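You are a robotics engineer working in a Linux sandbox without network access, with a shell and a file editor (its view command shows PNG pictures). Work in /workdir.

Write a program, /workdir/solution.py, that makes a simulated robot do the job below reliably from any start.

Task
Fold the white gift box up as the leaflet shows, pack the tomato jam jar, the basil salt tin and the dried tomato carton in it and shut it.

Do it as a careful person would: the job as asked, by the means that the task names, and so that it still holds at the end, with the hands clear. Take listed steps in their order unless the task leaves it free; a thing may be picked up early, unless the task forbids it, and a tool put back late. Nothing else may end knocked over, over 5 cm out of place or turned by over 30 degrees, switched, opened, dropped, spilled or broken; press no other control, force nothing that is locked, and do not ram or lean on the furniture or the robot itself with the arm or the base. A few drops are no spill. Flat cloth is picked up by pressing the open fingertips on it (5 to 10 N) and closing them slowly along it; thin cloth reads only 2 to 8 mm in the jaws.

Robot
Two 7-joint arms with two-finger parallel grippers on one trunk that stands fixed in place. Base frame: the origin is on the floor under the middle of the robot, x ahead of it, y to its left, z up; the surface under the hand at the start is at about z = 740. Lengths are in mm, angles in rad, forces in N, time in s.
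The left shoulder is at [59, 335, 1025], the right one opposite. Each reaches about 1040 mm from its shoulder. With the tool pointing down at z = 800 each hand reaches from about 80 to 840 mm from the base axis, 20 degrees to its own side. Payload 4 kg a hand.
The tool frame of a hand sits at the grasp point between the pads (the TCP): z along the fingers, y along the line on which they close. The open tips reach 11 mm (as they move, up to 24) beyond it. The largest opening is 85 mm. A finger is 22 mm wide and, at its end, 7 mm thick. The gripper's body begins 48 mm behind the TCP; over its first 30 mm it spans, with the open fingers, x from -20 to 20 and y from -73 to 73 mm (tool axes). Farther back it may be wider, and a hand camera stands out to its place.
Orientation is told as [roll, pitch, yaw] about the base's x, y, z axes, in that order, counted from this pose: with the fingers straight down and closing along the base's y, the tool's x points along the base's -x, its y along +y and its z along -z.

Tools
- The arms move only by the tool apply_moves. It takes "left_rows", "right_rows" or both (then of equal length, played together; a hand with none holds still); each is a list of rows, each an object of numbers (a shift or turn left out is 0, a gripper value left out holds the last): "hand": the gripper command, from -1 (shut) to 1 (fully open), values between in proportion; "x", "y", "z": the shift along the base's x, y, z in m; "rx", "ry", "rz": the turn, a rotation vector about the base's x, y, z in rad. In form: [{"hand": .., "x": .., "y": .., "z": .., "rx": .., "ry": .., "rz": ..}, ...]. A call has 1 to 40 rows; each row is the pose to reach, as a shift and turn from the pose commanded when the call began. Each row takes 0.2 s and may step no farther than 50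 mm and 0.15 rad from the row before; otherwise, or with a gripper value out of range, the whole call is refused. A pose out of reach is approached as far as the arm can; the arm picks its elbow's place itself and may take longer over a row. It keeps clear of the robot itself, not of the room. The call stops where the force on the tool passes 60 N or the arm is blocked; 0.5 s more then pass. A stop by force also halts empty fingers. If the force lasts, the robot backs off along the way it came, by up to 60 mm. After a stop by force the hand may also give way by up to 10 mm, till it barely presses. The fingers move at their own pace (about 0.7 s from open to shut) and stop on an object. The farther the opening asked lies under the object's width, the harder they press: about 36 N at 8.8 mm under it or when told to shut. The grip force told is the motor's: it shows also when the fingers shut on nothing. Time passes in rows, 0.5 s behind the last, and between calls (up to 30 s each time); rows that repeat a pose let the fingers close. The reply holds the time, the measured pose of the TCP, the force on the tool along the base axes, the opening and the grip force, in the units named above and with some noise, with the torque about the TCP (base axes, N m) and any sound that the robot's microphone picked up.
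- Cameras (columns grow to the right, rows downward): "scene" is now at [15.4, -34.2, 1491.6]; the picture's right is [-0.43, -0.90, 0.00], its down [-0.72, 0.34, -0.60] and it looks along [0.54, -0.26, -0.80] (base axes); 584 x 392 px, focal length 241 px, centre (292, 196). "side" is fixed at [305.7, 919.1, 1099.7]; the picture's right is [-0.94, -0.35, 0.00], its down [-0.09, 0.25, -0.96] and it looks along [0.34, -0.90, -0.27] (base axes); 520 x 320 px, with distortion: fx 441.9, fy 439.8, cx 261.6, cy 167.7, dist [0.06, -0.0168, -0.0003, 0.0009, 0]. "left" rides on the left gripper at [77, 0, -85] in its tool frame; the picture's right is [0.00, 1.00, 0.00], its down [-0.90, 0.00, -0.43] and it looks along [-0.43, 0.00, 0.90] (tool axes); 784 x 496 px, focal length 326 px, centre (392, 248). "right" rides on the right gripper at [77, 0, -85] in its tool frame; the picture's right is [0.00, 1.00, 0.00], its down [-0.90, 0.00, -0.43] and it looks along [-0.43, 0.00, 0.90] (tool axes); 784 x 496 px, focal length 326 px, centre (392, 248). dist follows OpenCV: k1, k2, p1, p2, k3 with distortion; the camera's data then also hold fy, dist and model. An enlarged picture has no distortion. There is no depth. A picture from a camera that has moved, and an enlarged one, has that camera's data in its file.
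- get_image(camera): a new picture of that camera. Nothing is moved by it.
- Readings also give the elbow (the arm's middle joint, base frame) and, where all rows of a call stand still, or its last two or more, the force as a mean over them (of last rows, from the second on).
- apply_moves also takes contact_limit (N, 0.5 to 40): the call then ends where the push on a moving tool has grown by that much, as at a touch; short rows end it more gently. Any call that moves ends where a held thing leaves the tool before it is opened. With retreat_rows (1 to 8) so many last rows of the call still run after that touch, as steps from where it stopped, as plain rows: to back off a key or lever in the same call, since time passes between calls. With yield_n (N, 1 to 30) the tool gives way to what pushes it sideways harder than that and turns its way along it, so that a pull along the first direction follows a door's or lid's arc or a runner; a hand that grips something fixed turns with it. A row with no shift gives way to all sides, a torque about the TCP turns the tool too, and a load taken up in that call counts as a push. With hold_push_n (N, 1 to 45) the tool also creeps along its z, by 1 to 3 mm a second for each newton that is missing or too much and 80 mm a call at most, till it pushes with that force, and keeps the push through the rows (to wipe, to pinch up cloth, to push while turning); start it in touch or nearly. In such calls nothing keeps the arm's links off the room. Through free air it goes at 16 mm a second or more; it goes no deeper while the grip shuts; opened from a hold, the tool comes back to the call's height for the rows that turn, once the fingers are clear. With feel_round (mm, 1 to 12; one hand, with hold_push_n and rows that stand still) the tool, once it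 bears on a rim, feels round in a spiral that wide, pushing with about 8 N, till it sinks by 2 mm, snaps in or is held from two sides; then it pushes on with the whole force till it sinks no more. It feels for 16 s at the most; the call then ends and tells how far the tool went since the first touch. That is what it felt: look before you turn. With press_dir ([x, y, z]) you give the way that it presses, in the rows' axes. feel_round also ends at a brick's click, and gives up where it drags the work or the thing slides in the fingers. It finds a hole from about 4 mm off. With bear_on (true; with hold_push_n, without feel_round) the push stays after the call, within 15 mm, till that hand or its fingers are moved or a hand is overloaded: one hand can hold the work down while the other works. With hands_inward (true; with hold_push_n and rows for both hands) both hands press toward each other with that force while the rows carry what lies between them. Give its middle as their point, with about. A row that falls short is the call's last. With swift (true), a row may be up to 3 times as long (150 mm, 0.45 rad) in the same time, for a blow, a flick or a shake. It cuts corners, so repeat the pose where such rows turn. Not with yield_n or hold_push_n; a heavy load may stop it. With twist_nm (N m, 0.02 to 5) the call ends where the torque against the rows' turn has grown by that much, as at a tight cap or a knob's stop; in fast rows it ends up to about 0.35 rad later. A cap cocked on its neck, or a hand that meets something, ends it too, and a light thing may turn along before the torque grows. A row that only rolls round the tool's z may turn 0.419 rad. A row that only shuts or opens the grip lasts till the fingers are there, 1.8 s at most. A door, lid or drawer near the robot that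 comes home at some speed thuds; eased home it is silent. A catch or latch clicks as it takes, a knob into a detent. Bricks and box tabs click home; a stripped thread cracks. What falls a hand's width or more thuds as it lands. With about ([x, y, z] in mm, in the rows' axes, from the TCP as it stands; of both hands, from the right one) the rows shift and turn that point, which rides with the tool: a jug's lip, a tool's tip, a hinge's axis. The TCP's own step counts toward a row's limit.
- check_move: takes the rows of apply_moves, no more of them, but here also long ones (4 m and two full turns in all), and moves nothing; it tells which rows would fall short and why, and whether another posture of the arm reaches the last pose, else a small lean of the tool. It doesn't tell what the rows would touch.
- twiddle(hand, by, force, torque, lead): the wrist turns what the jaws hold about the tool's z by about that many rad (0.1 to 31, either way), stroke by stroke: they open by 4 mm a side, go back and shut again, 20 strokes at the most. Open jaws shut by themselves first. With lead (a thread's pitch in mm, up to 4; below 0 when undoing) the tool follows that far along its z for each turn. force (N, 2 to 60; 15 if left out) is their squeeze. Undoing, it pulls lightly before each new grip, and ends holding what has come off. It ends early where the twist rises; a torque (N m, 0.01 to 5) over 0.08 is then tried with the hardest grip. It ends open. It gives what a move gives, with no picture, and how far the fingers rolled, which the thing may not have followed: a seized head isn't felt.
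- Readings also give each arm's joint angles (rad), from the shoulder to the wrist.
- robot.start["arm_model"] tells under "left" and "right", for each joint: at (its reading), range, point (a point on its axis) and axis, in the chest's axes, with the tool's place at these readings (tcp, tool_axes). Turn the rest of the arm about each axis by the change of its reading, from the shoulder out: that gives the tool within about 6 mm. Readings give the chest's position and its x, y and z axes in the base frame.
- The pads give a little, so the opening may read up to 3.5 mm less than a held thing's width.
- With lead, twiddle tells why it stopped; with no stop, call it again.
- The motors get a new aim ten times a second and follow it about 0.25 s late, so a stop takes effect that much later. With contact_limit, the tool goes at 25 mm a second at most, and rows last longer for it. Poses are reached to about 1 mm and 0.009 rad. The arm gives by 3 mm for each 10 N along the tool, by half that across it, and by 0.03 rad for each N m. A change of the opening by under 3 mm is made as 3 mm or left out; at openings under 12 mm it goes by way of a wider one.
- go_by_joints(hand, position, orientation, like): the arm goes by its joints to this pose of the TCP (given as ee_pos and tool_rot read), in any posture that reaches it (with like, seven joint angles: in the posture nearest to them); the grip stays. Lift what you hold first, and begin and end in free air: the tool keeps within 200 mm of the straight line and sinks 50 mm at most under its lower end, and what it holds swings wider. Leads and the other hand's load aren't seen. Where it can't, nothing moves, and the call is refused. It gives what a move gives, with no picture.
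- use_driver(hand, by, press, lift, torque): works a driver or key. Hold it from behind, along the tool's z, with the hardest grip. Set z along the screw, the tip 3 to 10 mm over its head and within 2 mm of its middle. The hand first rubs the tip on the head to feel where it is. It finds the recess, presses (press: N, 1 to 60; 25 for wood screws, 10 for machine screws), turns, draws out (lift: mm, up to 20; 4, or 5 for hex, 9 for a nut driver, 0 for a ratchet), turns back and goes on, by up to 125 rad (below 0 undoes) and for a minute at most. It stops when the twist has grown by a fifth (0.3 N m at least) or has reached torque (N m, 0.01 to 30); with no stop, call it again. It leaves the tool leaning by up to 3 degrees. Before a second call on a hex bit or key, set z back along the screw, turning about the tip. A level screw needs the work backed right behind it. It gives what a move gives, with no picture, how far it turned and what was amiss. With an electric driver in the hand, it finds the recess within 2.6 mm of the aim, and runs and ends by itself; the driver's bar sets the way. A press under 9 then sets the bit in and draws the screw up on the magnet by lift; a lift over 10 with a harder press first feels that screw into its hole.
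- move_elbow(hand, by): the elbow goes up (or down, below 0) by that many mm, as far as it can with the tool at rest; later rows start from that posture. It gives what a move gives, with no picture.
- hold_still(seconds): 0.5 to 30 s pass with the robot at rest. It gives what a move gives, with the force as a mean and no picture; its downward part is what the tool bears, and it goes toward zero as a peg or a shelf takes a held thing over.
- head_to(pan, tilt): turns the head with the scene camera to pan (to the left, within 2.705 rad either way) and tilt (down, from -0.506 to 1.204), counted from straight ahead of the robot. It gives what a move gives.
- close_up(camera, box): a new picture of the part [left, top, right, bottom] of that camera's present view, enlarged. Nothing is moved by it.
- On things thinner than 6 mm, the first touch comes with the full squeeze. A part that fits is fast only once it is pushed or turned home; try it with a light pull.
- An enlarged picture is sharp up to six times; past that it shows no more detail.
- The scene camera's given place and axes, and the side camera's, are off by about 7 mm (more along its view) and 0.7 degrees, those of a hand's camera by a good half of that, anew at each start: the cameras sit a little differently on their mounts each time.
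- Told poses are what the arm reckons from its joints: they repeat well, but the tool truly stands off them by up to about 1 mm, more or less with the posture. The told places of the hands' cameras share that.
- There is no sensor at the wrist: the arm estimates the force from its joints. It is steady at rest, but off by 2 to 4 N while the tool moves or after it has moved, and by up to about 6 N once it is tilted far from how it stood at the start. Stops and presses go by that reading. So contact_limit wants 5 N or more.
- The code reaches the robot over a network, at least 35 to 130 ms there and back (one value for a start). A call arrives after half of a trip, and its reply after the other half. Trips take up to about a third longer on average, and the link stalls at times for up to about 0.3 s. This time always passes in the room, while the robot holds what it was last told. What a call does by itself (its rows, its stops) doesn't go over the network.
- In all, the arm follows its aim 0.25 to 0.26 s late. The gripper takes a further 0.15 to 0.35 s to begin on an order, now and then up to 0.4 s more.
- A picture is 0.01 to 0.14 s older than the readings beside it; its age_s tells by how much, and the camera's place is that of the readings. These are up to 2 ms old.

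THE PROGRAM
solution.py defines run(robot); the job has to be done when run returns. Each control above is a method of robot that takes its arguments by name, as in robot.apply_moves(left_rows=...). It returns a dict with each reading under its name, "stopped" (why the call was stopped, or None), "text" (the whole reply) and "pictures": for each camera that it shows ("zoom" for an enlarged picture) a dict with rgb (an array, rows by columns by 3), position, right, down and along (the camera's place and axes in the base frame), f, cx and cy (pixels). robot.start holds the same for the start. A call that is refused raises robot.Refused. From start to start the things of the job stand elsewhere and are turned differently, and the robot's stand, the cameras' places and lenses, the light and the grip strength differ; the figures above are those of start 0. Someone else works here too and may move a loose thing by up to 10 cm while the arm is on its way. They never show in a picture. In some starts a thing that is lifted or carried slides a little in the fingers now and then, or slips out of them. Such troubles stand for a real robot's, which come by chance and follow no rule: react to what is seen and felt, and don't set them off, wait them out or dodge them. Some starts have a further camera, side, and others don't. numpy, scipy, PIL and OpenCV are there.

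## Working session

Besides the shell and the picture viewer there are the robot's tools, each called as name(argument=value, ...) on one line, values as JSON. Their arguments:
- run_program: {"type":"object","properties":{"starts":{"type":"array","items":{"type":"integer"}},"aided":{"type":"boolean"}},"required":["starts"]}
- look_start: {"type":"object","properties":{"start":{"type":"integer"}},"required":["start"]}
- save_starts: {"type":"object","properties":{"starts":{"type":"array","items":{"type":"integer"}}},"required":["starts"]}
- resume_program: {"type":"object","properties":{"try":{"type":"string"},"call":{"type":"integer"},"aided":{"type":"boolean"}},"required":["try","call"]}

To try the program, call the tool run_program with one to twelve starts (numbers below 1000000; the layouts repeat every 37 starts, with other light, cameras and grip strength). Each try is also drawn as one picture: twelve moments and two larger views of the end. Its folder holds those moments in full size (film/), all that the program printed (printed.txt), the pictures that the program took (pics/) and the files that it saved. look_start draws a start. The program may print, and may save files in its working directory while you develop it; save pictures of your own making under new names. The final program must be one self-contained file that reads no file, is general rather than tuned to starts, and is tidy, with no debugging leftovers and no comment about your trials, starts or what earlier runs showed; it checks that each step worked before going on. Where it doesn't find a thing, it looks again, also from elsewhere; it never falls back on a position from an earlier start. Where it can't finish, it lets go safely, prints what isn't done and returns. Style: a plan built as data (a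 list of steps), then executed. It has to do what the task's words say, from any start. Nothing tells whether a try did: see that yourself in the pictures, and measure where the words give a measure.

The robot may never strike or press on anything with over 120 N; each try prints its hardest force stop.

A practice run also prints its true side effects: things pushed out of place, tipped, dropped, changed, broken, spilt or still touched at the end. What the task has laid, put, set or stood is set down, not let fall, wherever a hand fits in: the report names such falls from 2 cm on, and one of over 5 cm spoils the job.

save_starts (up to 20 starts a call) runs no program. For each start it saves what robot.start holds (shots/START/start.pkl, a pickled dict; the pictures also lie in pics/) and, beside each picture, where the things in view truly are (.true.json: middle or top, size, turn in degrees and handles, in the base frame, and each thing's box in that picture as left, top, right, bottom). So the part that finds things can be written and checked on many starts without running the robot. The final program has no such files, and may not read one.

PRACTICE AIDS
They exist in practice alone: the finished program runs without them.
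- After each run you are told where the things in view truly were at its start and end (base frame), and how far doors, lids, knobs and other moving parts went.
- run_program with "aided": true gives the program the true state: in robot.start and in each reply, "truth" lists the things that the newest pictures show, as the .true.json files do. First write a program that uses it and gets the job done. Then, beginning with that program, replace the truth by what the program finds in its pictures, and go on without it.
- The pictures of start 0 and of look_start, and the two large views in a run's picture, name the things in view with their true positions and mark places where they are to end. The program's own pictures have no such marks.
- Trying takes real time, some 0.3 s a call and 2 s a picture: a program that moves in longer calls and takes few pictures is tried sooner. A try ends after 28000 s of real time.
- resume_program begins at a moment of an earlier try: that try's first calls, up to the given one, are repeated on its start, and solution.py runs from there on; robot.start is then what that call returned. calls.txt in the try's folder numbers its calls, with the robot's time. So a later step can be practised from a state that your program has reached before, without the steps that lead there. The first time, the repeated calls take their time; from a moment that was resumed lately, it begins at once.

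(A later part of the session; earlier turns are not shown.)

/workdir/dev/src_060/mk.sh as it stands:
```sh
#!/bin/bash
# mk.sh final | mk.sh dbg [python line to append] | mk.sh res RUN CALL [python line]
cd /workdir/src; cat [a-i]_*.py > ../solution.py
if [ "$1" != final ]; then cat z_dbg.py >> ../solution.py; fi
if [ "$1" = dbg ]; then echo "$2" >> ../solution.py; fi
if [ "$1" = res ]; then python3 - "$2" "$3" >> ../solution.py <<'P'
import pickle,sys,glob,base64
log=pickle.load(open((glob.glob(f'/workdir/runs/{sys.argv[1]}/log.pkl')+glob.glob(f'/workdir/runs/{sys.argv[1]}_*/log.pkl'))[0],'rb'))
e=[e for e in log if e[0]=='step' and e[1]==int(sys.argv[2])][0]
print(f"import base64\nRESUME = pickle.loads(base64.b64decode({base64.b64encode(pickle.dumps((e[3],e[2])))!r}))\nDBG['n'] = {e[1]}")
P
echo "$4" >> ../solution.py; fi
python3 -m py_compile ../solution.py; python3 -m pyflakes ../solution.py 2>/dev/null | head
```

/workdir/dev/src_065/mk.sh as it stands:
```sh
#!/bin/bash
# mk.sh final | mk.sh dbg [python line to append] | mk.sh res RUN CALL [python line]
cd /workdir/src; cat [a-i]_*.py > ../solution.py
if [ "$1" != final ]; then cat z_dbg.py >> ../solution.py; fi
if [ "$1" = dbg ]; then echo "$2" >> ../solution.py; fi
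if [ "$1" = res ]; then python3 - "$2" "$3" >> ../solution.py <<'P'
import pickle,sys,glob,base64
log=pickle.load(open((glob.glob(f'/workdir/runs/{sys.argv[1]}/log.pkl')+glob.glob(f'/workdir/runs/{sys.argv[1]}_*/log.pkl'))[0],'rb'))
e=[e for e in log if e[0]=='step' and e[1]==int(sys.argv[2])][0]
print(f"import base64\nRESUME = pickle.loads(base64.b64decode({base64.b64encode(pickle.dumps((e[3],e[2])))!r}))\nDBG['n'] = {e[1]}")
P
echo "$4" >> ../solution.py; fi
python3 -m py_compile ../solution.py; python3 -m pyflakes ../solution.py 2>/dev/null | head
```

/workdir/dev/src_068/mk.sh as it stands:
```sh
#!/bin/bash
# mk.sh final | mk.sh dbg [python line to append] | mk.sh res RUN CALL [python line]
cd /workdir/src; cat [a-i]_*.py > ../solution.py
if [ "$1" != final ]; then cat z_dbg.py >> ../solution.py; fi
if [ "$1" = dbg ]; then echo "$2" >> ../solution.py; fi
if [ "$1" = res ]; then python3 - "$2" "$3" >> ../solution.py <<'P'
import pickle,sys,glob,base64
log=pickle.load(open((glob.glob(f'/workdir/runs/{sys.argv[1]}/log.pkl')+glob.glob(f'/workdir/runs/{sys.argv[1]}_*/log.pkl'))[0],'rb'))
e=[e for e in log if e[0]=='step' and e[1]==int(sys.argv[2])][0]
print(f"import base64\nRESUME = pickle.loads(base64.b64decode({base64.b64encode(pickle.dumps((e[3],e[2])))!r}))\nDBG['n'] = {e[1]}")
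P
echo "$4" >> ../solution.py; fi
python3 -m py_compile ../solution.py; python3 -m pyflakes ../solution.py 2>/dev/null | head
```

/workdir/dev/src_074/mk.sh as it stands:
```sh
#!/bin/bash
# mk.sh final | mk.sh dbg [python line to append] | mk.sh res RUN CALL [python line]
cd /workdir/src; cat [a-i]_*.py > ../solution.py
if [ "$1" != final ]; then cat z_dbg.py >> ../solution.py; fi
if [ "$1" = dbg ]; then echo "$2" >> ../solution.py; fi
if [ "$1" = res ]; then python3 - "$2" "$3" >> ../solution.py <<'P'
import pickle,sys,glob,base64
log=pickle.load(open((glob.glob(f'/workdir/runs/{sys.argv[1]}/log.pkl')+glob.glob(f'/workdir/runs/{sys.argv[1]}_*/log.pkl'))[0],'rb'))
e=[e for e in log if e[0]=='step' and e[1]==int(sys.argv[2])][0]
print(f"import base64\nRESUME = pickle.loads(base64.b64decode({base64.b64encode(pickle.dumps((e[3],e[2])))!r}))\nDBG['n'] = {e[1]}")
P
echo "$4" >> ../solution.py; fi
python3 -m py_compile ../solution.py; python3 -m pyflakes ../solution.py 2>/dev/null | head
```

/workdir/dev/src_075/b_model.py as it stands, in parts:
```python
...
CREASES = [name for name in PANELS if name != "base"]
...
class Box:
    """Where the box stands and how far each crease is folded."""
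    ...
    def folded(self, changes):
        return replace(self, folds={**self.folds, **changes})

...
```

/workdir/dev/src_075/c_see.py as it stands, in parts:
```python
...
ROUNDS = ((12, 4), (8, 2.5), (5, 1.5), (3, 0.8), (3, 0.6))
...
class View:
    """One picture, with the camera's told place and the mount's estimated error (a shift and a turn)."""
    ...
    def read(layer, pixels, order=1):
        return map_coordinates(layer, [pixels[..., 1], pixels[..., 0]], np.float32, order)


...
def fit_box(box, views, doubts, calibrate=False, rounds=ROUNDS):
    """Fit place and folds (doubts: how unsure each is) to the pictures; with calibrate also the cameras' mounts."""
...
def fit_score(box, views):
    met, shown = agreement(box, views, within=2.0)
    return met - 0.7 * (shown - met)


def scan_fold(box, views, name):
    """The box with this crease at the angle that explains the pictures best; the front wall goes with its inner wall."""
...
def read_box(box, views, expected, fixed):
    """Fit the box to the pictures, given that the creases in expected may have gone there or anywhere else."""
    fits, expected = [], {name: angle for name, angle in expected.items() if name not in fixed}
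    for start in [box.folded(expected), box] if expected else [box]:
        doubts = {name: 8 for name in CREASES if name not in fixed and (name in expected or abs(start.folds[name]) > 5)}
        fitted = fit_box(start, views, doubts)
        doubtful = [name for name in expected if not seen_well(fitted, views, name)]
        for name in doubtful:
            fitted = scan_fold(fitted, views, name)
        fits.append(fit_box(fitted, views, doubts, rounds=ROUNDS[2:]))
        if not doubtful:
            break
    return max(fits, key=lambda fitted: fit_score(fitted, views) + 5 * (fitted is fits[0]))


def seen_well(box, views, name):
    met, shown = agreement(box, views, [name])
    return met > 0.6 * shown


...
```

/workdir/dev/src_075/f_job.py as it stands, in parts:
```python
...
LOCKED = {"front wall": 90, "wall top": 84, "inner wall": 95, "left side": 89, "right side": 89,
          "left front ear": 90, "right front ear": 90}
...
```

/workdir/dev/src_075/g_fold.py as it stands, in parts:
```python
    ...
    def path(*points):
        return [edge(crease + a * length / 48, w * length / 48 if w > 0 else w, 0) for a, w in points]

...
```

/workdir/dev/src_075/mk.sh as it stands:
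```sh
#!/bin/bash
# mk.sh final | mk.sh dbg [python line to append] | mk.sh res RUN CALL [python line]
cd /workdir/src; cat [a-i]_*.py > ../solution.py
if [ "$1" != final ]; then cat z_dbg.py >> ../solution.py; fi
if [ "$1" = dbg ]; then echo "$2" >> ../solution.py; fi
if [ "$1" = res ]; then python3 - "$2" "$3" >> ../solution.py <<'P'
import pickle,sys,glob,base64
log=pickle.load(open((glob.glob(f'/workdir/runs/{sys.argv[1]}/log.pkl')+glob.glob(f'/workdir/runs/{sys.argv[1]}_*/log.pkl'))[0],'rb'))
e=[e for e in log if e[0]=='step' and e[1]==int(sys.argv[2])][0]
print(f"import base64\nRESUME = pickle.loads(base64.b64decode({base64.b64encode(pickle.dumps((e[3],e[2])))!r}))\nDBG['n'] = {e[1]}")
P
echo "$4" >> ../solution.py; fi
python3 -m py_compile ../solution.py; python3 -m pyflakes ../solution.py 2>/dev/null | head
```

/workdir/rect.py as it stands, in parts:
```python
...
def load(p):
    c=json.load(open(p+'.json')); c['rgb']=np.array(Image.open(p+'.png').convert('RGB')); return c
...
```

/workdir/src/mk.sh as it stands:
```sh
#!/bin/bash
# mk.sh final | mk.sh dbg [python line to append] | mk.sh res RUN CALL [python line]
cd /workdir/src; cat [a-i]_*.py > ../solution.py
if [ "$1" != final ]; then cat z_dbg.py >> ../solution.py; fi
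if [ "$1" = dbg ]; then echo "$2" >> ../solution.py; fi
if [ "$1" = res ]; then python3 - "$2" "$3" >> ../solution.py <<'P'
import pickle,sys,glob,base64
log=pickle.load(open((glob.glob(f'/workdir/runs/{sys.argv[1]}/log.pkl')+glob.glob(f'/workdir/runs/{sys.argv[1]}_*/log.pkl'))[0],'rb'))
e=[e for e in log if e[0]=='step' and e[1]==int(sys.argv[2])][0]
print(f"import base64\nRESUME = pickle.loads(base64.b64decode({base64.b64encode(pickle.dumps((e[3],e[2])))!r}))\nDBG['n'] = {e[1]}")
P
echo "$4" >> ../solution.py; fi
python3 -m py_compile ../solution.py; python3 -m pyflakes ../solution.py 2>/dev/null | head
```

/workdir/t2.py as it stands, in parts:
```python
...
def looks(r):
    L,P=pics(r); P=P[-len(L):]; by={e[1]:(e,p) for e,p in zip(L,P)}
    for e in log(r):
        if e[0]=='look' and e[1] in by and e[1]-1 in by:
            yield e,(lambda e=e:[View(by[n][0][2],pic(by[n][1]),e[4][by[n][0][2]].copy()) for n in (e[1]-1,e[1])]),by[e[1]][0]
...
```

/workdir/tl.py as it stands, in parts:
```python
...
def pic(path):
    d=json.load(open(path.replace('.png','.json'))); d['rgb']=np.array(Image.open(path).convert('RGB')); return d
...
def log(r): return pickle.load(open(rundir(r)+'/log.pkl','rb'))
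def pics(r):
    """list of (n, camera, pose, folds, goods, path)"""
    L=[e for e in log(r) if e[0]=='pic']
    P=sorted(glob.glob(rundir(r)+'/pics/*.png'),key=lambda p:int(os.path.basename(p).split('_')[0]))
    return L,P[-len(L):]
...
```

```bash
cd /workdir; cat > t8.py <<'E'
import os; os.environ['OMP_NUM_THREADS']='1'; os.environ['OPENBLAS_NUM_THREADS']='1'
from tl import *
import tl
from multiprocessing import Pool
def read_new(box, views, expected, fixed):
    fits, expected = [], {name: angle for name, angle in expected.items() if name not in fixed}
    for start in [box.folded(expected), box] if expected else [box]:
        doubts = {name: 8 for name in CREASES if name not in fixed and (name in expected or abs(start.folds[name]) > 5)}
        fitted = fit_box(start, views, doubts)
        doubtful = [name for name in expected if not seen_well(fitted, views, name)]
        for name in doubtful:
            fitted = scan_fold(fitted, views, name)
        fits.append((fit_box(fitted, views, doubts, rounds=ROUNDS[2:]),bool(doubtful)))
    return fits
def one(r):
    lg=log(r); L,P=pics(r); path={e[1]:p for e,p in zip(L,P)}; ent={e[1]:e for e in L}
    out=[]; lastpics=None; locked=False
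    for e in lg:
        if e[0]=='step' and e[2]=='roll the front wall in': locked=True
        if e[0]!='look': continue
        n=e[1]; 
        if n not in path or n-1 not in path: continue
        now=(n-1,n)
        if e[3] and ent[n][3] is not None:
            fixed=LOCKED if e[2][3]['inner wall']==95 else ()
            for kind,ns in (('real',now),('none',lastpics)):
                vs=[View(ent[k][2],pic(path[k]),e[4][ent[k][2]].copy()) for k in ns]
                truth=ent[ns[1]][4]
                if kind=='none' and ('front wall' in e[3] or 'back wall' in e[3]): continue
                fits=read_new(Box(*e[2][:3],e[2][3]),vs,e[3],fixed)
                names=[k for k in e[3] if k not in fixed]
                out.append((r,n,kind,names,[truth[k] for k in names],[([f.folds[k] for k in names],fit_score(f,vs),d) for f,d in fits]))
        lastpics=now
    return out
if __name__=='__main__':
    rs=[(int(d.split('/')[-1][:3]),int(d.split('start')[1])) for a in sys.argv[1:] for d in sorted(glob.glob(f'/workdir/runs/{a}*'))]
    with Pool(2) as p: o=[x for r in p.map(one,rs,1) for x in r]
    pickle.dump(o,open('/tmp/looks.pkl','wb')); print(len(o))
E
time timeout 570 python3 t8.py 074_start222
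```

```text
92
real	1m18.145s
user	2m33.214s
sys	0m0.209s
```

```bash
cd /workdir; time timeout 570 python3 t8.py 074 068; cat > t9.py <<'E'
import pickle,numpy as np
o=pickle.load(open('/tmp/looks.pkl','rb'))
from collections import defaultdict
S=defaultdict(list)
for r,n,kind,names,truth,fits in o:
    best=max(range(2),key=lambda i:fits[i][1]+5*(i==0))
    old=best if fits[0][2] else 0
    e=lambda i:abs(fits[i][0][0]-truth[0])
    S[names[0],kind].append((e(old),e(best)))
    if max(e(old),e(best))>9: print(r,n,kind,names[0],round(truth[0]),[(round(f[0][0]),round(f[1]),f[2]) for f in fits],'old',old,'new',best)
for k,v in sorted(S.items()): v=np.array(v); print(k,len(v),'old',np.round(np.percentile(v[:,0],[50,100])),'new',np.round(np.percentile(v[:,1],[50,100])))
E
python3 t9.py
```

```text
572
real	8m10.888s
user	16m4.371s
sys	0m0.971s
Traceback (most recent call last):
  File "/workdir/t9.py", line 6, in <module>
    best=max(range(2),key=lambda i:fits[i][1]+5*(i==0))
  File "/workdir/t9.py", line 6, in <lambda>
    best=max(range(2),key=lambda i:fits[i][1]+5*(i==0))
                                   ~~~~^^^
IndexError: list index out of range
```

```bash
cd /workdir; sed -i 's/^    best=max(range(2)/    if len(fits)<2: continue\n    best=max(range(2)/' t9.py; python3 t9.py | cut -c1-200
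```

```text
(74, 2226) 272 none flap 0 [(82, 345, True), (-11, 397, False)] old 1 new 1
(74, 2228) 260 real flap 55 [(64, 357, True), (65, 356, True)] old 0 new 0
(74, 2232) 291 real flap 55 [(64, 368, True), (7, 349, True)] old 0 new 0
(74, 2240) 287 none flap 0 [(80, 315, True), (-10, 358, True)] old 1 new 1
(68, 1052) 226 none flap 0 [(78, 342, True), (-9, 381, False)] old 1 new 1
(68, 1092) 215 real flap 54 [(66, 342, True), (66, 348, True)] old 1 new 1
(68, 1131) 224 none flap 0 [(79, 329, True), (-10, 379, False)] old 1 new 1
(68, 855) 219 real flap 55 [(68, 336, True), (5, 340, True)] old 0 new 0
(68, 855) 219 none flap 0 [(82, 326, True), (-9, 362, False)] old 1 new 1
(68, 934) 276 real flap 56 [(67, 360, True), (67, 360, True)] old 0 new 0
('back wall', 'real') 48 old [0. 2.] new [0. 2.]
('flap', 'none') 24 old [ 7. 11.] new [ 7. 11.]
('flap', 'real') 24 old [ 7. 13.] new [ 7. 13.]
('inner wall', 'none') 24 old [1. 1.] new [1. 1.]
('inner wall', 'real') 24 old [3. 6.] new [3. 6.]
('left back ear', 'none') 24 old [0. 1.] new [0. 1.]
('left back ear', 'real') 24 old [0. 2.] new [0. 2.]
('left front ear', 'none') 24 old [0. 1.] new [0. 1.]
('left front ear', 'real') 24 old [1. 2.] new [1. 2.]
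('left side', 'none') 24 old [1. 4.] new [1. 4.]
('left side', 'real') 24 old [1. 1.] new [1. 1.]
('left wing', 'none') 24 old [1. 2.] new [1. 2.]
('left wing', 'real') 24 old [1. 2.] new [1. 2.]
('right back ear', 'none') 24 old [1. 2.] new [1. 2.]
('right back ear', 'real') 24 old [1. 3.] new [1. 3.]
('right front ear', 'none') 24 old [0. 2.] new [0. 2.]
('right front ear', 'real') 24 old [1. 2.] new [1. 2.]
('right side', 'none') 34 old [2. 3.] new [2. 3.]
('right side', 'real') 34 old [1. 3.] new [1. 3.]
('right wing', 'none') 24 old [4. 7.] new [4. 7.]
('right wing', 'real') 24 old [2. 4.] new [2. 4.]
```

```bash
cd /workdir/src; PYTHONPATH=/workdir python3 - <<'E'
from ed import sub
import inspect; print(inspect.getsource(sub))
s=open('c_see.py').read()
old=s[s.index("        doubtful = [name for name in expected if not seen_well"):s.index("    return max(fits, key=lambda fitted: fit_score")]
new='''        for name in [name for name in expected if not seen_well(fitted, views, name)]:
            fitted = scan_fold(fitted, views, name)
        fits.append(fit_box(fitted, views, doubts, rounds=ROUNDS[2:]))
'''
open('c_see.py','w').write(s.replace(old,new))
E
grep -n "def read_box" -A14 c_see.py
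./mk.sh res 074_start2225 239 'OVERRIDE=False; UNTIL="bring the tray near"
PLAN.insert([s.name for s in PLAN].index("crease the flap"), Step("look at flat flap", lambda job: None, lambda job: "FL" in DBG["last"], {"flap": 50}, 1, OVER_LID))'; tail -3 ../solution.py | cut -c1-200
```

```text
def sub(f,a,b):
    f='/workdir/src/'+f
    s=open(f).read(); assert s.count(a)==1,(f,a,s.count(a)); open(f,'w').write(s.replace(a,b))

145:def read_box(box, views, expected, fixed):
146-    """Fit the box to the pictures, given that the creases in expected may have gone there or anywhere else."""
147-    fits, expected = [], {name: angle for name, angle in expected.items() if name not in fixed}
148-    for start in [box.folded(expected), box] if expected else [box]:
149-        doubts = {name: 8 for name in CREASES if name not in fixed and (name in expected or abs(start.folds[name]) > 5)}
150-        fitted = fit_box(start, views, doubts)
151-        for name in [name for name in expected if not seen_well(fitted, views, name)]:
152-            fitted = scan_fold(fitted, views, name)
153-        fits.append(fit_box(fitted, views, doubts, rounds=ROUNDS[2:]))
154-    return max(fits, key=lambda fitted: fit_score(fitted, views) + 5 * (fitted is fits[0]))
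155-
156-
157-def seen_well(box, views, name):
158-    met, shown = agreement(box, views, [name])
159-    return met > 0.6 * shown
DBG['n'] = 239
OVERRIDE=False; UNTIL="bring the tray near"
PLAN.insert([s.name for s in PLAN].index("crease the flap"), Step("look at flat flap", lambda job: None, lambda job: "FL" in DBG["last"], {"flap": 50}, 1, OVER_LID))
```

resume_program(try="runs/074_start2225", call=239, aided=true)

```text
start 2225: the program ran to its end; ended at 557 s after 44 calls; force stops 0; side effects: none; picture: runs/077_start2225/film.png
truly, at the start (base frame, mm): white gift box middle [590.0, 85.0, 741.0], turned 25.0 degrees; tomato jam jar middle [505.0, -100.0, 759.0], turned -86.0 degrees; white gift box inside top [589.0, 86.0, 743.0], turned 25.0 degrees; basil salt tin middle [596.0, -158.0, 753.0], turned 126.0 degrees; dried tomato carton middle [727.0, -184.0, 753.0], turned 127.0 degrees; white gift box back wall middle [545.0, 181.0, 741.0], turned to -0.0 degrees (shut 90.0, open 0.0); white gift box left back ear middle [445.0, 133.0, 741.0], turned to 0.0 degrees (shut 90.0, open 0.0); white gift box left side middle [489.0, 38.0, 741.0], turned to 0.0 degrees (shut 90.0, open 0.0); white gift box left front ear middle [535.0, -59.0, 741.0], turned to -0.0 degrees (shut 90.0, open 0.0); white gift box lid middle [502.0, 272.0, 741.0], turned to 0.0 degrees (shut 90.0, open 0.0); white gift box right back ear middle [645.0, 227.0, 741.0], turned to 0.0 degrees (shut 90.0, open 0.0); white gift box left lid wing middle [410.0, 232.0, 741.0], turned to 0.0 degrees (shut 90.0, open 0.0); white gift box right side middle [690.0, 132.0, 741.0], turned to 0.0 degrees (shut 90.0, open 0.0); white gift box front wall middle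 [635.0, -11.0, 741.0], turned to -0.0 degrees (shut 90.0, open 0.0); white gift box wall top middle [646.0, -36.0, 741.0], turned to -0.0 degrees (shut 90.0, open 0.0); white gift box right lid wing middle [592.0, 317.0, 741.0], turned to 0.0 degrees (shut 90.0, open 0.0)
truly, at the end (base frame, mm): white gift box middle [547.0, 168.0, 741.0], turned 90.0 degrees; tomato jam jar middle [505.0, -100.0, 759.0], turned -86.0 degrees; white gift box inside top [546.0, 168.0, 743.0], turned 90.0 degrees; basil salt tin middle [596.0, -158.0, 753.0], turned 126.0 degrees; dried tomato carton middle [727.0, -184.0, 753.0], turned 127.0 degrees; white gift box left back ear middle [469.0, 109.0, 766.0], turned to 89.8 degrees (shut 90.0, open 0.0); white gift box right back ear middle [469.0, 228.0, 766.0], turned to 89.2 degrees (shut 90.0, open 0.0); white gift box left side middle [547.0, 81.0, 766.0], turned to 89.7 degrees (shut 90.0, open 0.0); white gift box right side middle [548.0, 255.0, 766.0], turned to 88.9 degrees (shut 90.0, open 0.0); white gift box right lid wing middle [353.0, 249.0, 805.0], turned to 92.8 degrees (shut 90.0, open 0.0); white gift box left lid wing middle [353.0, 87.0, 805.0], turned to 92.6 degrees (shut 90.0, open 0.0); white gift box back wall middle [443.0, 168.0, 750.0], turned to 21.8 degrees (shut 90.0, open 0.0); white gift box wall top middle [626.0, 168.0, 790.0], turned to 80.7 degrees (shut 90.0, open 0.0); white gift box left front ear middle [626.0, 111.0, 766.0], turned to 89.6 degrees (shut 90.0, open 0.0); white gift box right front ear middle [626.0, 226.0, 766.0], turned to 89.6 degrees (shut 90.0, open 0.0); white gift box lid middle [350.0, 168.0, 787.0], turned to -0.9 degrees (shut 90.0, open 0.0)
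truly, parts that move: white gift box back wall turns from 90 (shut) to 0 (open) degrees: -0 at the start, -1.3 to 85.5 on the way, 21.8 at the end; white gift box left back ear turns from 90 (shut) to 0 (open) degrees: 0 at the start, -71.5 to 172 on the way, 89.8 at the end; white gift box left side turns from 90 (shut) to 0 (open) degrees: 0 at the start, 0 to 159.9 on the way, 89.7 at the end; white gift box left front ear turns from 90 (shut) to 0 (open) degrees: -0 at the start, -71.5 to 165.3 on the way, 89.6 at the end; white gift box lid turns from 90 (shut) to 0 (open) degrees: 0 at the start, -1.1 to 2.9 on the way, -0.9 at the end; white gift box right back ear turns from 90 (shut) to 0 (open) degrees: 0 at the start, -75 to 172 on the way, 89.2 at the end; white gift box left lid wing turns from 90 (shut) to 0 (open) degrees: 0 at the start, 0 to 172 on the way, 92.6 at the end; white gift box right side turns from 90 (shut) to 0 (open) degrees: 0 at the start, 0 to 160.6 on the way, 88.9 at the end
The box is folded, packed and shut.
```

```bash
cd /workdir; grep -E "look|==" runs/077_start2225/moves.txt | cut -c1-200; ls runs/077_start2225/pics | tr '\n' ' '; ls runs/074_start2225/pics | tr '\n' ' ' | head -c 200; cat runs/074_start2225/steps.txt
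```

```text
== look at flat flap
  look 563,173,90.7 FL=-10 err -2.0,2.0,0.7 FL:-10!0 ag419/502
== crease the flap
  look 567,172,90.7 FL=59 err -2.0,1.2,0.7 ag427/478
== bring the tray near
  look 547,169,90.4  err 0.3,0.5,0.4 ag390/445
281_right.json 281_right.png 283_left.json 283_left.png 284_right.json 284_right.png 315_left.json 315_left.png 316_right.json 316_right.png 326_left.json 326_left.png 327_right.json 327_right.png 000_left.json 000_left.png 000_right.json 000_right.png 000_scene.json 000_scene.png 000_side.json 000_side.png 001_left.json 001_left.png 002_right.json 002_right.png 003_scene.json 003_scene.png 00914 t=32 find the blank x1  look 593,86,25.3  err 2.5,1.4,0.3 ag330/373
35 t=71  to the work place x3  look 492,171,86.1  err 0.6,1.8,0.1 ag457/502
44 t=91 k the hand cameras x1
69 t=126 d up the left side x1  look 493,171,86.4 LS=83 LFE=-36 LBE=-37 err -0.0,-0.1,0.4 ag489/555
95 t=160  up the right side x1  look 495,171,86.5 RS=83 RFE=-34 RBE=-35 err -0.1,1.2,0.5 ag539/607
102 t=178 the left front ear x1  look 495,171,86.4 LFE=87 err 0.0,0.0,0.4 ag529/587
109 t=196 he right front ear x1  look 496,171,86.5 RFE=85 err 0.6,0.8,0.5 ag519/574
121 t=234 ase the inner wall x1  look 493,173,86.2 IW=36 err 0.6,0.7,0.2 ag517/576
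145 t=292  the front wall in x1  look 495,178,83.0 FW=90 err -0.5,1.2,-0.0 ag430/471
152 t=308  the left back ear x1  look 496,178,82.8 LBE=90 err -0.6,0.4,0.8 ag423/460
159 t=325 the right back ear x1  look 497,178,82.8 RBE=90 err -0.5,0.3,0.8 ag423/457
162 t=331 d the table's edge x1
170 t=347 lid onto the table x1  look 570,170,90.4  err -0.4,0.1,0.4 ag414/453
186 t=398 fold the back wall x1  look 564,172,90.7 BW=20 LID=-2 err -0.7,1.5,0.7 ag321/404
212 t=443 ease the left wing x1  look 564,172,90.7 LW=95 err -0.5,0.6,0.7 ag396/421
239 t=482 ase the right wing x1  look 565,172,90.8 RW=94 err -0.4,1.1,0.8 ag373/442
269 t=534 crease the flap x1  look 569,172,90.8 FL=61 err -0.4,0.9,0.8 ag364/447
280 t=550 ring the tray near x1  look 547,169,90.7  err -0.5,0.7,0.7 ag358/444
310 t=598 the tomato jam jar x1  look 548,168,90.6  err -0.1,0.3,0.6 ag385/444
338 t=642 the basil salt tin x1  look 548,169,90.7  err 0.1,0.6,0.7 ag364/443
357 t=682 ried tomato carton x1  look 548,168,90.7  err -0.1,0.5,0.7 ag358/444
388 t=752 shut the lid x1  look 550,169,90.6 BW=87 LID=93 FL=46 err 0.6,1.4,0.6 FL:46!87 ag274/428
```

```bash
cd /workdir/src; ./mk.sh final; cd ..; diff solution.py dev/solution_075.py; awk 'length>140' solution.py | wc -l; ls runs | sed 's/.*start//' | sort -n | uniq | awk '$1>2300 && $1<20000' | tr '\n' ' '
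```

```text
338c338,339
<         for name in [name for name in expected if not seen_well(fitted, views, name)]:
---
>         doubtful = [name for name in expected if not seen_well(fitted, views, name)]
>         for name in doubtful:
340a342,343
>         if not doubtful:
>             break
647,649d649
< # Outlooks of the hands on the box, as (v, w, lean). A flap's fold shows best from above the lid, a shut lid's height aslant.
< OVER_TRAY, OVER_LID, ASLANT = (55, 150, 15), (200, 165, 15), (0, 170, 40)
< 
673,675c673,675
<     def views_of_box(self, outlook=OVER_TRAY, nudge=0):
<         """Both hands' pictures of the box from above its two sides."""
<         v, w, lean = outlook
---
>     def views_of_box(self, nudge=0, aslant=False):
>         """Both hands' pictures of the box from above its two sides; aslant, they show a lid's height better."""
>         v, w, lean = (0, 170, 40) if aslant else (55, 150, 15)
681c681
<     def look(self, expected=None, outlook=OVER_TRAY):
---
>     def look(self, expected=None):
686c686
<                 views = self.views_of_box(outlook, nudge)
---
>                 views = self.views_of_box(nudge, aslant=expected.get("lid", 0) > 45)
1285d1284
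<     outlook: tuple = OVER_TRAY
1332c1331
<     Step("crease the flap", fold_flap, folds_within({"flap": (40, 100)}), {"flap": 50}, tries=6, outlook=OVER_LID),
---
>     Step("crease the flap", fold_flap, folds_within({"flap": (40, 100)}), {"flap": 50}),
1335c1334
<     Step("shut the lid", shut_lid, lid_is_shut, {"back wall": 88, "lid": 92, "flap": 88}, outlook=ASLANT),
---
>     Step("shut the lid", shut_lid, lid_is_shut, {"back wall": 88, "lid": 92, "flap": 88}),
1351c1350
<             job.look(expected, step.outlook)
---
>             job.look(expected)
0
17736 
```

run_program(starts=[5000,5001,5002,5003,5004,5005,5006,5007,5008,5009])

```text
start 5000: the program ran to its end; ended at 785 s after 418 calls; force stops 0; side effects: none; picture: runs/078_start5000/film.png
truly, at the start (base frame, mm): white gift box middle [590.0, 85.0, 741.0], turned 25.0 degrees; tomato jam jar middle [505.0, -100.0, 759.0], turned -86.0 degrees; white gift box inside top [589.0, 86.0, 743.0], turned 25.0 degrees; basil salt tin middle [596.0, -158.0, 753.0], turned 126.0 degrees; dried tomato carton middle [727.0, -184.0, 753.0], turned 127.0 degrees; white gift box back wall middle [545.0, 181.0, 741.0], turned to -0.0 degrees (shut 90.0, open 0.0); white gift box left back ear middle [445.0, 133.0, 741.0], turned to 0.0 degrees (shut 90.0, open 0.0); white gift box lid middle [502.0, 272.0, 741.0], turned to 0.0 degrees (shut 90.0, open 0.0); white gift box left lid wing middle [410.0, 232.0, 741.0], turned to 0.0 degrees (shut 90.0, open 0.0); white gift box left side middle [489.0, 38.0, 741.0], turned to 0.0 degrees (shut 90.0, open 0.0); white gift box right back ear middle [645.0, 227.0, 741.0], turned to 0.0 degrees (shut 90.0, open 0.0); white gift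 box right lid wing middle [592.0, 317.0, 741.0], turned to 0.0 degrees (shut 90.0, open 0.0); white gift box right side middle [690.0, 132.0, 741.0], turned to 0.0 degrees (shut 90.0, open 0.0); white gift box lid flap middle [462.0, 359.0, 741.0], turned to 0.0 degrees (shut 90.0, open 0.0); white gift box front wall middle [635.0, -11.0, 741.0], turned to -0.0 degrees (shut 90.0, open 0.0); white gift box left front ear middle [535.0, -59.0, 741.0], turned to -0.0 degrees (shut 90.0, open 0.0)
truly, at the end (base frame, mm): white gift box middle [549.0, 169.0, 741.0], turned 91.0 degrees; tomato jam jar middle [564.0, 205.0, 762.0], turned -42.0 degrees; white gift box inside top [548.0, 169.0, 743.0], turned 91.0 degrees; basil salt tin middle [564.0, 133.0, 756.0], turned 180.0 degrees; dried tomato carton middle [501.0, 169.0, 756.0], turned -90.0 degrees; white gift box right lid wing middle [546.0, 250.0, 770.0], turned to 92.6 degrees (shut 90.0, open 0.0); white gift box left lid wing middle [548.0, 87.0, 770.0], turned to 92.4 degrees (shut 90.0, open 0.0); white gift box right side middle [548.0, 256.0, 766.0], turned to 89.2 degrees (shut 90.0, open 0.0); white gift box left side middle [550.0, 82.0, 766.0], turned to 89.8 degrees (shut 90.0, open 0.0); white gift box lid middle [544.0, 169.0, 789.0], turned to 91.1 degrees (shut 90.0, open 0.0); white gift box left back ear middle [472.0, 108.0, 766.0], turned to 90.0 degrees (shut 90.0, open 0.0); white gift box right back ear middle [470.0, 228.0, 766.0], turned to 89.5 degrees (shut 90.0, open 0.0); white gift box right front ear middle [627.0, 227.0, 766.0], turned to 89.6 degrees (shut 90.0, open 0.0); white gift box left front ear middle [628.0, 112.0, 766.0], turned to 89.6 degrees (shut 90.0, open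 0.0); white gift box wall top middle [628.0, 169.0, 790.0], turned to 83.1 degrees (shut 90.0, open 0.0); white gift box lid flap middle [620.0, 169.0, 768.0], turned to 89.0 degrees (shut 90.0, open 0.0)
truly, parts that move: white gift box back wall turns from 90 (shut) to 0 (open) degrees: -0 at the start, -0.7 to 90.5 on the way, 89.5 at the end; white gift box left back ear turns from 90 (shut) to 0 (open) degrees: 0 at the start, -72.8 to 172 on the way, 90 at the end; white gift box lid turns from 90 (shut) to 0 (open) degrees: 0 at the start, -1.2 to 91.1 on the way, 91.1 at the end; white gift box left lid wing turns from 90 (shut) to 0 (open) degrees: 0 at the start, 0 to 172 on the way, 92.4 at the end; white gift box left side turns from 90 (shut) to 0 (open) degrees: 0 at the start, 0 to 160 on the way, 89.8 at the end; white gift box right back ear turns from 90 (shut) to 0 (open) degrees: 0 at the start, -76.4 to 172 on the way, 89.5 at the end; white gift box right lid wing turns from 90 (shut) to 0 (open) degrees: 0 at the start, 0 to 172 on the way, 92.6 at the end; white gift box right side turns from 90 (shut) to 0 (open) degrees: 0 at the start, 0 to 160.8 on the way, 89.2 at the end
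The box is folded, packed and shut.

start 5001: the program ran to its end; ended at 737 s after 391 calls; force stops 0; side effects: none; picture: runs/078_start5001/film.png
truly, at the start (base frame, mm): white gift box middle [658.0, 69.0, 741.0], turned 41.0 degrees; tomato jam jar middle [739.0, -288.0, 759.0], turned 2.0 degrees; white gift box inside top [657.0, 70.0, 743.0], turned 41.0 degrees; basil salt tin middle [646.0, -173.0, 753.0], turned -133.0 degrees; dried tomato carton middle [501.0, -142.0, 753.0], turned -166.0 degrees; white gift box back wall middle [588.0, 148.0, 741.0], turned to -0.0 degrees (shut 90.0, open 0.0); white gift box lid middle [523.0, 224.0, 741.0], turned to 0.0 degrees (shut 90.0, open 0.0); white gift box left lid wing middle [445.0, 161.0, 741.0], turned to 0.0 degrees (shut 90.0, open 0.0); white gift box left back ear middle [505.0, 75.0, 741.0], turned to 0.0 degrees (shut 90.0, open 0.0); white gift box lid flap middle [460.0, 297.0, 741.0], turned to 0.0 degrees (shut 90.0, open 0.0); white gift box right lid wing middle [596.0, 292.0, 741.0], turned to 0.0 degrees (shut 90.0, open 0.0); white gift box left side middle [574.0, -4.0, 741.0], turned to 0.0 degrees (shut 90.0, open 0.0); white gift box right back ear middle [672.0, 220.0, 741.0], turned to 0.0 degrees (shut 90.0, open 0.0); white gift box right side middle [741.0, 141.0, 741.0], turned to 0.0 degrees (shut 90.0, open 0.0); white gift box front wall middle [727.0, -11.0, 741.0], turned to -0.0 degrees (shut 90.0, open 0.0); white gift box left front ear middle [645.0, -85.0, 741.0], turned to -0.0 degrees (shut 90.0, open 0.0)
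truly, at the end (base frame, mm): white gift box middle [550.0, 171.0, 741.0], turned 90.0 degrees; tomato jam jar middle [566.0, 207.0, 762.0], turned 108.0 degrees; white gift box inside top [548.0, 171.0, 743.0], turned 90.0 degrees; basil salt tin middle [565.0, 135.0, 756.0], turned -78.0 degrees; dried tomato carton middle [502.0, 172.0, 756.0], turned -90.0 degrees; white gift box right lid wing middle [547.0, 252.0, 770.0], turned to 92.2 degrees (shut 90.0, open 0.0); white gift box left lid wing middle [547.0, 90.0, 770.0], turned to 92.3 degrees (shut 90.0, open 0.0); white gift box right side middle [550.0, 258.0, 766.0], turned to 89.2 degrees (shut 90.0, open 0.0); white gift box left side middle [550.0, 84.0, 766.0], turned to 89.8 degrees (shut 90.0, open 0.0); white gift box lid middle [544.0, 171.0, 789.0], turned to 91.0 degrees (shut 90.0, open 0.0); white gift box right back ear middle [471.0, 231.0, 766.0], turned to 89.5 degrees (shut 90.0, open 0.0); white gift box left back ear middle [472.0, 111.0, 766.0], turned to 90.2 degrees (shut 90.0, open 0.0); white gift box right front ear middle [628.0, 229.0, 766.0], turned to 89.6 degrees (shut 90.0, open 0.0); white gift box left front ear middle [628.0, 114.0, 766.0], turned to 89.6 degrees (shut 90.0, open 0.0); white gift box wall top middle [628.0, 171.0, 790.0], turned to 81.7 degrees (shut 90.0, open 0.0); white gift box lid flap middle [621.0, 171.0, 769.0], turned to 89.1 degrees (shut 90.0, open 0.0)
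truly, parts that move: white gift box back wall turns from 90 (shut) to 0 (open) degrees: -0 at the start, -0.1 to 90.5 on the way, 89.5 at the end; white gift box lid turns from 90 (shut) to 0 (open) degrees: 0 at the start, -1.4 to 91 on the way, 91 at the end; white gift box left lid wing turns from 90 (shut) to 0 (open) degrees: 0 at the start, 0 to 172 on the way, 92.3 at the end; white gift box left back ear turns from 90 (shut) to 0 (open) degrees: 0 at the start, -71.8 to 172 on the way, 90.2 at the end; white gift box lid flap turns from 90 (shut) to 0 (open) degrees: 0 at the start, 0 to 107.8 on the way, 89.1 at the end; white gift box right lid wing turns from 90 (shut) to 0 (open) degrees: 0 at the start, 0 to 172 on the way, 92.2 at the end; white gift box left side turns from 90 (shut) to 0 (open) degrees: 0 at the start, 0 to 159.8 on the way, 89.8 at the end; white gift box right back ear turns from 90 (shut) to 0 (open) degrees: 0 at the start, -75 to 171.7 on the way, 89.5 at the end
The box is folded, packed and shut.

start 5002: the program ran to its end; ended at 775 s after 401 calls; force stops 0; side effects: none; picture: runs/078_start5002/film.png
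truly, at the start (base frame, mm): white gift box middle [619.0, 89.0, 741.0], turned -2.0 degrees; tomato jam jar middle [601.0, -136.0, 759.0], turned -37.0 degrees; white gift box inside top [620.0, 90.0, 743.0], turned -2.0 degrees; basil salt tin middle [678.0, -221.0, 753.0], turned 57.0 degrees; dried tomato carton middle [577.0, -221.0, 753.0], turned -161.0 degrees; white gift box left back ear middle [514.0, 198.0, 741.0], turned to 0.0 degrees (shut 90.0, open 0.0); white gift box left side middle [509.0, 93.0, 741.0], turned to 0.0 degrees (shut 90.0, open 0.0); white gift box back wall middle [624.0, 194.0, 741.0], turned to -0.0 degrees (shut 90.0, open 0.0); white gift box left lid wing middle [528.0, 302.0, 741.0], turned to 0.0 degrees (shut 90.0, open 0.0); white gift box left front ear middle [504.0, -14.0, 741.0], turned to -0.0 degrees (shut 90.0, open 0.0); white gift box lid middle [628.0, 295.0, 741.0], turned to 0.0 degrees (shut 90.0, open 0.0); white gift box front wall middle [615.0, -17.0, 741.0], turned to -0.0 degrees (shut 90.0, open 0.0); white gift box right back ear middle [734.0, 189.0, 741.0], turned to 0.0 degrees (shut 90.0, open 0.0); white gift box wall top middle [614.0, -44.0, 741.0], turned to -0.0 degrees (shut 90.0, open 0.0); white gift box right side middle [730.0, 84.0, 741.0], turned to 0.0 degrees (shut 90.0, open 0.0); white gift box inner wall middle [613.0, -71.0, 741.0], turned to 0.0 degrees (shut 90.0, open 0.0)
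truly, at the end (base frame, mm): white gift box middle [549.0, 172.0, 741.0], turned 90.0 degrees; tomato jam jar middle [566.0, 209.0, 762.0], turned 12.0 degrees; white gift box inside top [547.0, 172.0, 743.0], turned 90.0 degrees; basil salt tin middle [565.0, 138.0, 756.0], turned 136.0 degrees; dried tomato carton middle [502.0, 174.0, 756.0], turned -91.0 degrees; white gift box right lid wing middle [545.0, 253.0, 770.0], turned to 92.3 degrees (shut 90.0, open 0.0); white gift box left lid wing middle [545.0, 91.0, 770.0], turned to 93.0 degrees (shut 90.0, open 0.0); white gift box right side middle [549.0, 259.0, 766.0], turned to 89.2 degrees (shut 90.0, open 0.0); white gift box left side middle [549.0, 85.0, 766.0], turned to 89.9 degrees (shut 90.0, open 0.0); white gift box lid middle [543.0, 172.0, 789.0], turned to 92.1 degrees (shut 90.0, open 0.0); white gift box right back ear middle [470.0, 232.0, 766.0], turned to 89.5 degrees (shut 90.0, open 0.0); white gift box left back ear middle [471.0, 112.0, 765.0], turned to 90.2 degrees (shut 90.0, open 0.0); white gift box right front ear middle [627.0, 229.0, 766.0], turned to 89.6 degrees (shut 90.0, open 0.0); white gift box left front ear middle [627.0, 114.0, 766.0], turned to 89.6 degrees (shut 90.0, open 0.0); white gift box wall top middle [627.0, 172.0, 790.0], turned to 82.4 degrees (shut 90.0, open 0.0); white gift box lid flap middle [619.0, 172.0, 768.0], turned to 87.8 degrees (shut 90.0, open 0.0)
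truly, parts that move: white gift box left back ear turns from 90 (shut) to 0 (open) degrees: 0 at the start, -67.8 to 172 on the way, 90.2 at the end; white gift box left side turns from 90 (shut) to 0 (open) degrees: 0 at the start, 0 to 158.9 on the way, 89.9 at the end; white gift box back wall turns from 90 (shut) to 0 (open) degrees: -0 at the start, -0.4 to 90.5 on the way, 88.5 at the end; white gift box left lid wing turns from 90 (shut) to 0 (open) degrees: 0 at the start, 0 to 172 on the way, 93 at the end; white gift box left front ear turns from 90 (shut) to 0 (open) degrees: -0 at the start, -67.9 to 166.9 on the way, 89.6 at the end; white gift box lid turns from 90 (shut) to 0 (open) degrees: 0 at the start, -1.1 to 92.1 on the way, 92.1 at the end; white gift box front wall turns from 90 (shut) to 0 (open) degrees: -0 at the start, -0.1 to 90.5 on the way, 89.4 at the end; white gift box right back ear turns from 90 (shut) to 0 (open) degrees: 0 at the start, -76.2 to 172 on the way, 89.5 at the end
The box is folded, packed and shut.

start 5003: the program ran to its end; ended at 751 s after 383 calls; force stops 0; side effects: none; picture: runs/078_start5003/film.png
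truly, at the start (base frame, mm): white gift box middle [534.0, 115.0, 741.0], turned 60.0 degrees; tomato jam jar middle [619.0, -278.0, 759.0], turned -62.0 degrees; white gift box inside top [532.0, 116.0, 743.0], turned 60.0 degrees; basil salt tin middle [629.0, -188.0, 753.0], turned 142.0 degrees; dried tomato carton middle [480.0, -150.0, 753.0], turned -36.0 degrees; white gift box back wall middle [442.0, 169.0, 741.0], turned to -0.0 degrees (shut 90.0, open 0.0); white gift box right side middle [590.0, 211.0, 741.0], turned to 0.0 degrees (shut 90.0, open 0.0); white gift box right back ear middle [499.0, 264.0, 741.0], turned to 0.0 degrees (shut 90.0, open 0.0); white gift box front wall middle [625.0, 62.0, 741.0], turned to -0.0 degrees (shut 90.0, open 0.0); white gift box left side middle [478.0, 20.0, 741.0], turned to 0.0 degrees (shut 90.0, open 0.0); white gift box left back ear middle [387.0, 73.0, 741.0], turned to 0.0 degrees (shut 90.0, open 0.0); white gift box right front ear middle [682.0, 157.0, 741.0], turned to -0.0 degrees (shut 90.0, open 0.0); white gift box lid middle [356.0, 219.0, 741.0], turned to 0.0 degrees (shut 90.0, open 0.0); white gift box wall top middle [649.0, 48.0, 741.0], turned to -0.0 degrees (shut 90.0, open 0.0); white gift box right lid wing middle [404.0, 307.0, 741.0], turned to 0.0 degrees (shut 90.0, open 0.0); white gift box inner wall middle [672.0, 35.0, 741.0], turned to 0.0 degrees (shut 90.0, open 0.0)
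truly, at the end (base frame, mm): white gift box middle [549.0, 170.0, 741.0], turned 90.0 degrees; tomato jam jar middle [565.0, 205.0, 762.0], turned 82.0 degrees; white gift box inside top [547.0, 170.0, 743.0], turned 90.0 degrees; basil salt tin middle [565.0, 134.0, 756.0], turned -162.0 degrees; dried tomato carton middle [502.0, 170.0, 756.0], turned 90.0 degrees; white gift box left lid wing middle [544.0, 89.0, 770.0], turned to 92.9 degrees (shut 90.0, open 0.0); white gift box right lid wing middle [545.0, 251.0, 770.0], turned to 92.4 degrees (shut 90.0, open 0.0); white gift box left side middle [549.0, 83.0, 766.0], turned to 89.5 degrees (shut 90.0, open 0.0); white gift box right side middle [549.0, 257.0, 766.0], turned to 89.3 degrees (shut 90.0, open 0.0); white gift box lid middle [542.0, 170.0, 788.0], turned to 93.5 degrees (shut 90.0, open 0.0); white gift box left back ear middle [470.0, 110.0, 766.0], turned to 90.0 degrees (shut 90.0, open 0.0); white gift box right back ear middle [471.0, 230.0, 766.0], turned to 90.1 degrees (shut 90.0, open 0.0); white gift box right front ear middle [627.0, 227.0, 766.0], turned to 89.6 degrees (shut 90.0, open 0.0); white gift box left front ear middle [627.0, 112.0, 766.0], turned to 89.6 degrees (shut 90.0, open 0.0); white gift box wall top middle [627.0, 170.0, 790.0], turned to 80.7 degrees (shut 90.0, open 0.0); white gift box lid flap middle [619.0, 170.0, 767.0], turned to 86.3 degrees (shut 90.0, open 0.0)
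truly, parts that move: white gift box back wall turns from 90 (shut) to 0 (open) degrees: -0 at the start, -1.1 to 90.5 on the way, 87.5 at the end; white gift box right side turns from 90 (shut) to 0 (open) degrees: 0 at the start, 0 to 160.5 on the way, 89.3 at the end; white gift box right back ear turns from 90 (shut) to 0 (open) degrees: 0 at the start, -74.6 to 172 on the way, 90.1 at the end; white gift box front wall turns from 90 (shut) to 0 (open) degrees: -0 at the start, -0.1 to 90.5 on the way, 89.5 at the end; white gift box left side turns from 90 (shut) to 0 (open) degrees: 0 at the start, 0 to 155 on the way, 89.5 at the end; white gift box left back ear turns from 90 (shut) to 0 (open) degrees: 0 at the start, -54.4 to 172 on the way, 90 at the end; white gift box right front ear turns from 90 (shut) to 0 (open) degrees: -0 at the start, -74.7 to 164.9 on the way, 89.6 at the end; white gift box lid turns from 90 (shut) to 0 (open) degrees: 0 at the start, -1.1 to 93.5 on the way, 93.5 at the end
The box is folded, packed and shut.

start 5004: the program ran to its end; ended at 779 s after 408 calls; force stops 0; side effects: none; picture: runs/078_start5004/film.png
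truly, at the start (base frame, mm): white gift box middle [611.0, 55.0, 741.0], turned -14.0 degrees; tomato jam jar middle [842.0, -130.0, 759.0], turned -26.0 degrees; white gift box inside top [611.0, 56.0, 743.0], turned -14.0 degrees; basil salt tin middle [516.0, -178.0, 753.0], turned -115.0 degrees; dried tomato carton middle [666.0, -224.0, 753.0], turned -47.0 degrees; white gift box left side middle [504.0, 82.0, 741.0], turned to 0.0 degrees (shut 90.0, open 0.0); white gift box left front ear middle [477.0, -22.0, 741.0], turned to -0.0 degrees (shut 90.0, open 0.0); white gift box left back ear middle [530.0, 184.0, 741.0], turned to 0.0 degrees (shut 90.0, open 0.0); white gift box inner wall middle [572.0, -100.0, 741.0], turned to 0.0 degrees (shut 90.0, open 0.0); white gift box wall top middle [578.0, -74.0, 741.0], turned to -0.0 degrees (shut 90.0, open 0.0); white gift box front wall middle [585.0, -48.0, 741.0], turned to -0.0 degrees (shut 90.0, open 0.0); white gift box back wall middle [637.0, 157.0, 741.0], turned to -0.0 degrees (shut 90.0, open 0.0); white gift box left lid wing middle [565.0, 282.0, 741.0], turned to 0.0 degrees (shut 90.0, open 0.0); white gift box right front ear middle [692.0, -77.0, 741.0], turned to -0.0 degrees (shut 90.0, open 0.0); white gift box lid middle [662.0, 255.0, 741.0], turned to 0.0 degrees (shut 90.0, open 0.0); white gift box right side middle [718.0, 28.0, 741.0], turned to 0.0 degrees (shut 90.0, open 0.0)
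truly, at the end (base frame, mm): white gift box middle [550.0, 168.0, 741.0], turned 90.0 degrees; tomato jam jar middle [567.0, 204.0, 762.0], turned 51.0 degrees; white gift box inside top [549.0, 168.0, 743.0], turned 90.0 degrees; basil salt tin middle [567.0, 132.0, 756.0], turned -62.0 degrees; dried tomato carton middle [504.0, 167.0, 756.0], turned 89.0 degrees; white gift box right lid wing middle [546.0, 249.0, 770.0], turned to 92.6 degrees (shut 90.0, open 0.0); white gift box left lid wing middle [547.0, 86.0, 770.0], turned to 92.5 degrees (shut 90.0, open 0.0); white gift box right side middle [550.0, 254.0, 766.0], turned to 89.3 degrees (shut 90.0, open 0.0); white gift box left side middle [551.0, 81.0, 766.0], turned to 89.4 degrees (shut 90.0, open 0.0); white gift box lid middle [543.0, 168.0, 789.0], turned to 93.1 degrees (shut 90.0, open 0.0); white gift box left back ear middle [472.0, 108.0, 766.0], turned to 89.4 degrees (shut 90.0, open 0.0); white gift box right back ear middle [472.0, 227.0, 766.0], turned to 89.4 degrees (shut 90.0, open 0.0); white gift box right front ear middle [629.0, 226.0, 766.0], turned to 89.6 degrees (shut 90.0, open 0.0); white gift box left front ear middle [629.0, 110.0, 766.0], turned to 89.6 degrees (shut 90.0, open 0.0); white gift box wall top middle [629.0, 168.0, 790.0], turned to 86.1 degrees (shut 90.0, open 0.0); white gift box lid flap middle [621.0, 168.0, 768.0], turned to 86.5 degrees (shut 90.0, open 0.0)
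truly, parts that move: white gift box left side turns from 90 (shut) to 0 (open) degrees: 0 at the start, 0 to 159.5 on the way, 89.4 at the end; white gift box left front ear turns from 90 (shut) to 0 (open) degrees: -0 at the start, -69.6 to 166.3 on the way, 89.6 at the end; white gift box left back ear turns from 90 (shut) to 0 (open) degrees: 0 at the start, -69.6 to 172 on the way, 89.4 at the end; white gift box inner wall turns from 90 (shut) to 0 (open) degrees: 0 at the start, 0 to 123.9 on the way, 93 at the end; white gift box wall top turns from 90 (shut) to 0 (open) degrees: -0 at the start, -0 to 89.9 on the way, 86.1 at the end; white gift box front wall turns from 90 (shut) to 0 (open) degrees: -0 at the start, -0 to 90.6 on the way, 89.4 at the end; white gift box back wall turns from 90 (shut) to 0 (open) degrees: -0 at the start, -2.4 to 90.5 on the way, 87.4 at the end; white gift box left lid wing turns from 90 (shut) to 0 (open) degrees: 0 at the start, 0 to 172 on the way, 92.5 at the end
The box is folded, packed and shut.

start 5005: the program ran to its end; ended at 809 s after 413 calls; force stops 0; side effects: none; picture: runs/078_start5005/film.png
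truly, at the start (base frame, mm): white gift box middle [551.0, 15.0, 741.0], turned 79.0 degrees; tomato jam jar middle [605.0, -212.0, 759.0], turned -19.0 degrees; white gift box inside top [549.0, 16.0, 743.0], turned 79.0 degrees; basil salt tin middle [780.0, -146.0, 753.0], turned -53.0 degrees; dried tomato carton middle [779.0, -262.0, 753.0], turned -45.0 degrees; white gift box right back ear middle [469.0, 144.0, 741.0], turned to 0.0 degrees (shut 90.0, open 0.0); white gift box right side middle [572.0, 124.0, 741.0], turned to 0.0 degrees (shut 90.0, open 0.0); white gift box back wall middle [447.0, 36.0, 741.0], turned to -0.0 degrees (shut 90.0, open 0.0); white gift box right lid wing middle [365.0, 154.0, 741.0], turned to 0.0 degrees (shut 90.0, open 0.0); white gift box right front ear middle [678.0, 103.0, 741.0], turned to -0.0 degrees (shut 90.0, open 0.0); white gift box lid middle [349.0, 55.0, 741.0], turned to 0.0 degrees (shut 90.0, open 0.0); white gift box front wall middle [655.0, -5.0, 741.0], turned to -0.0 degrees (shut 90.0, open 0.0); white gift box wall top middle [682.0, -10.0, 741.0], turned to -0.0 degrees (shut 90.0, open 0.0); white gift box left back ear middle [427.0, -73.0, 741.0], turned to 0.0 degrees (shut 90.0, open 0.0); white gift box left side middle [530.0, -93.0, 741.0], turned to 0.0 degrees (shut 90.0, open 0.0); white gift box inner wall middle [708.0, -16.0, 741.0], turned to 0.0 degrees (shut 90.0, open 0.0)
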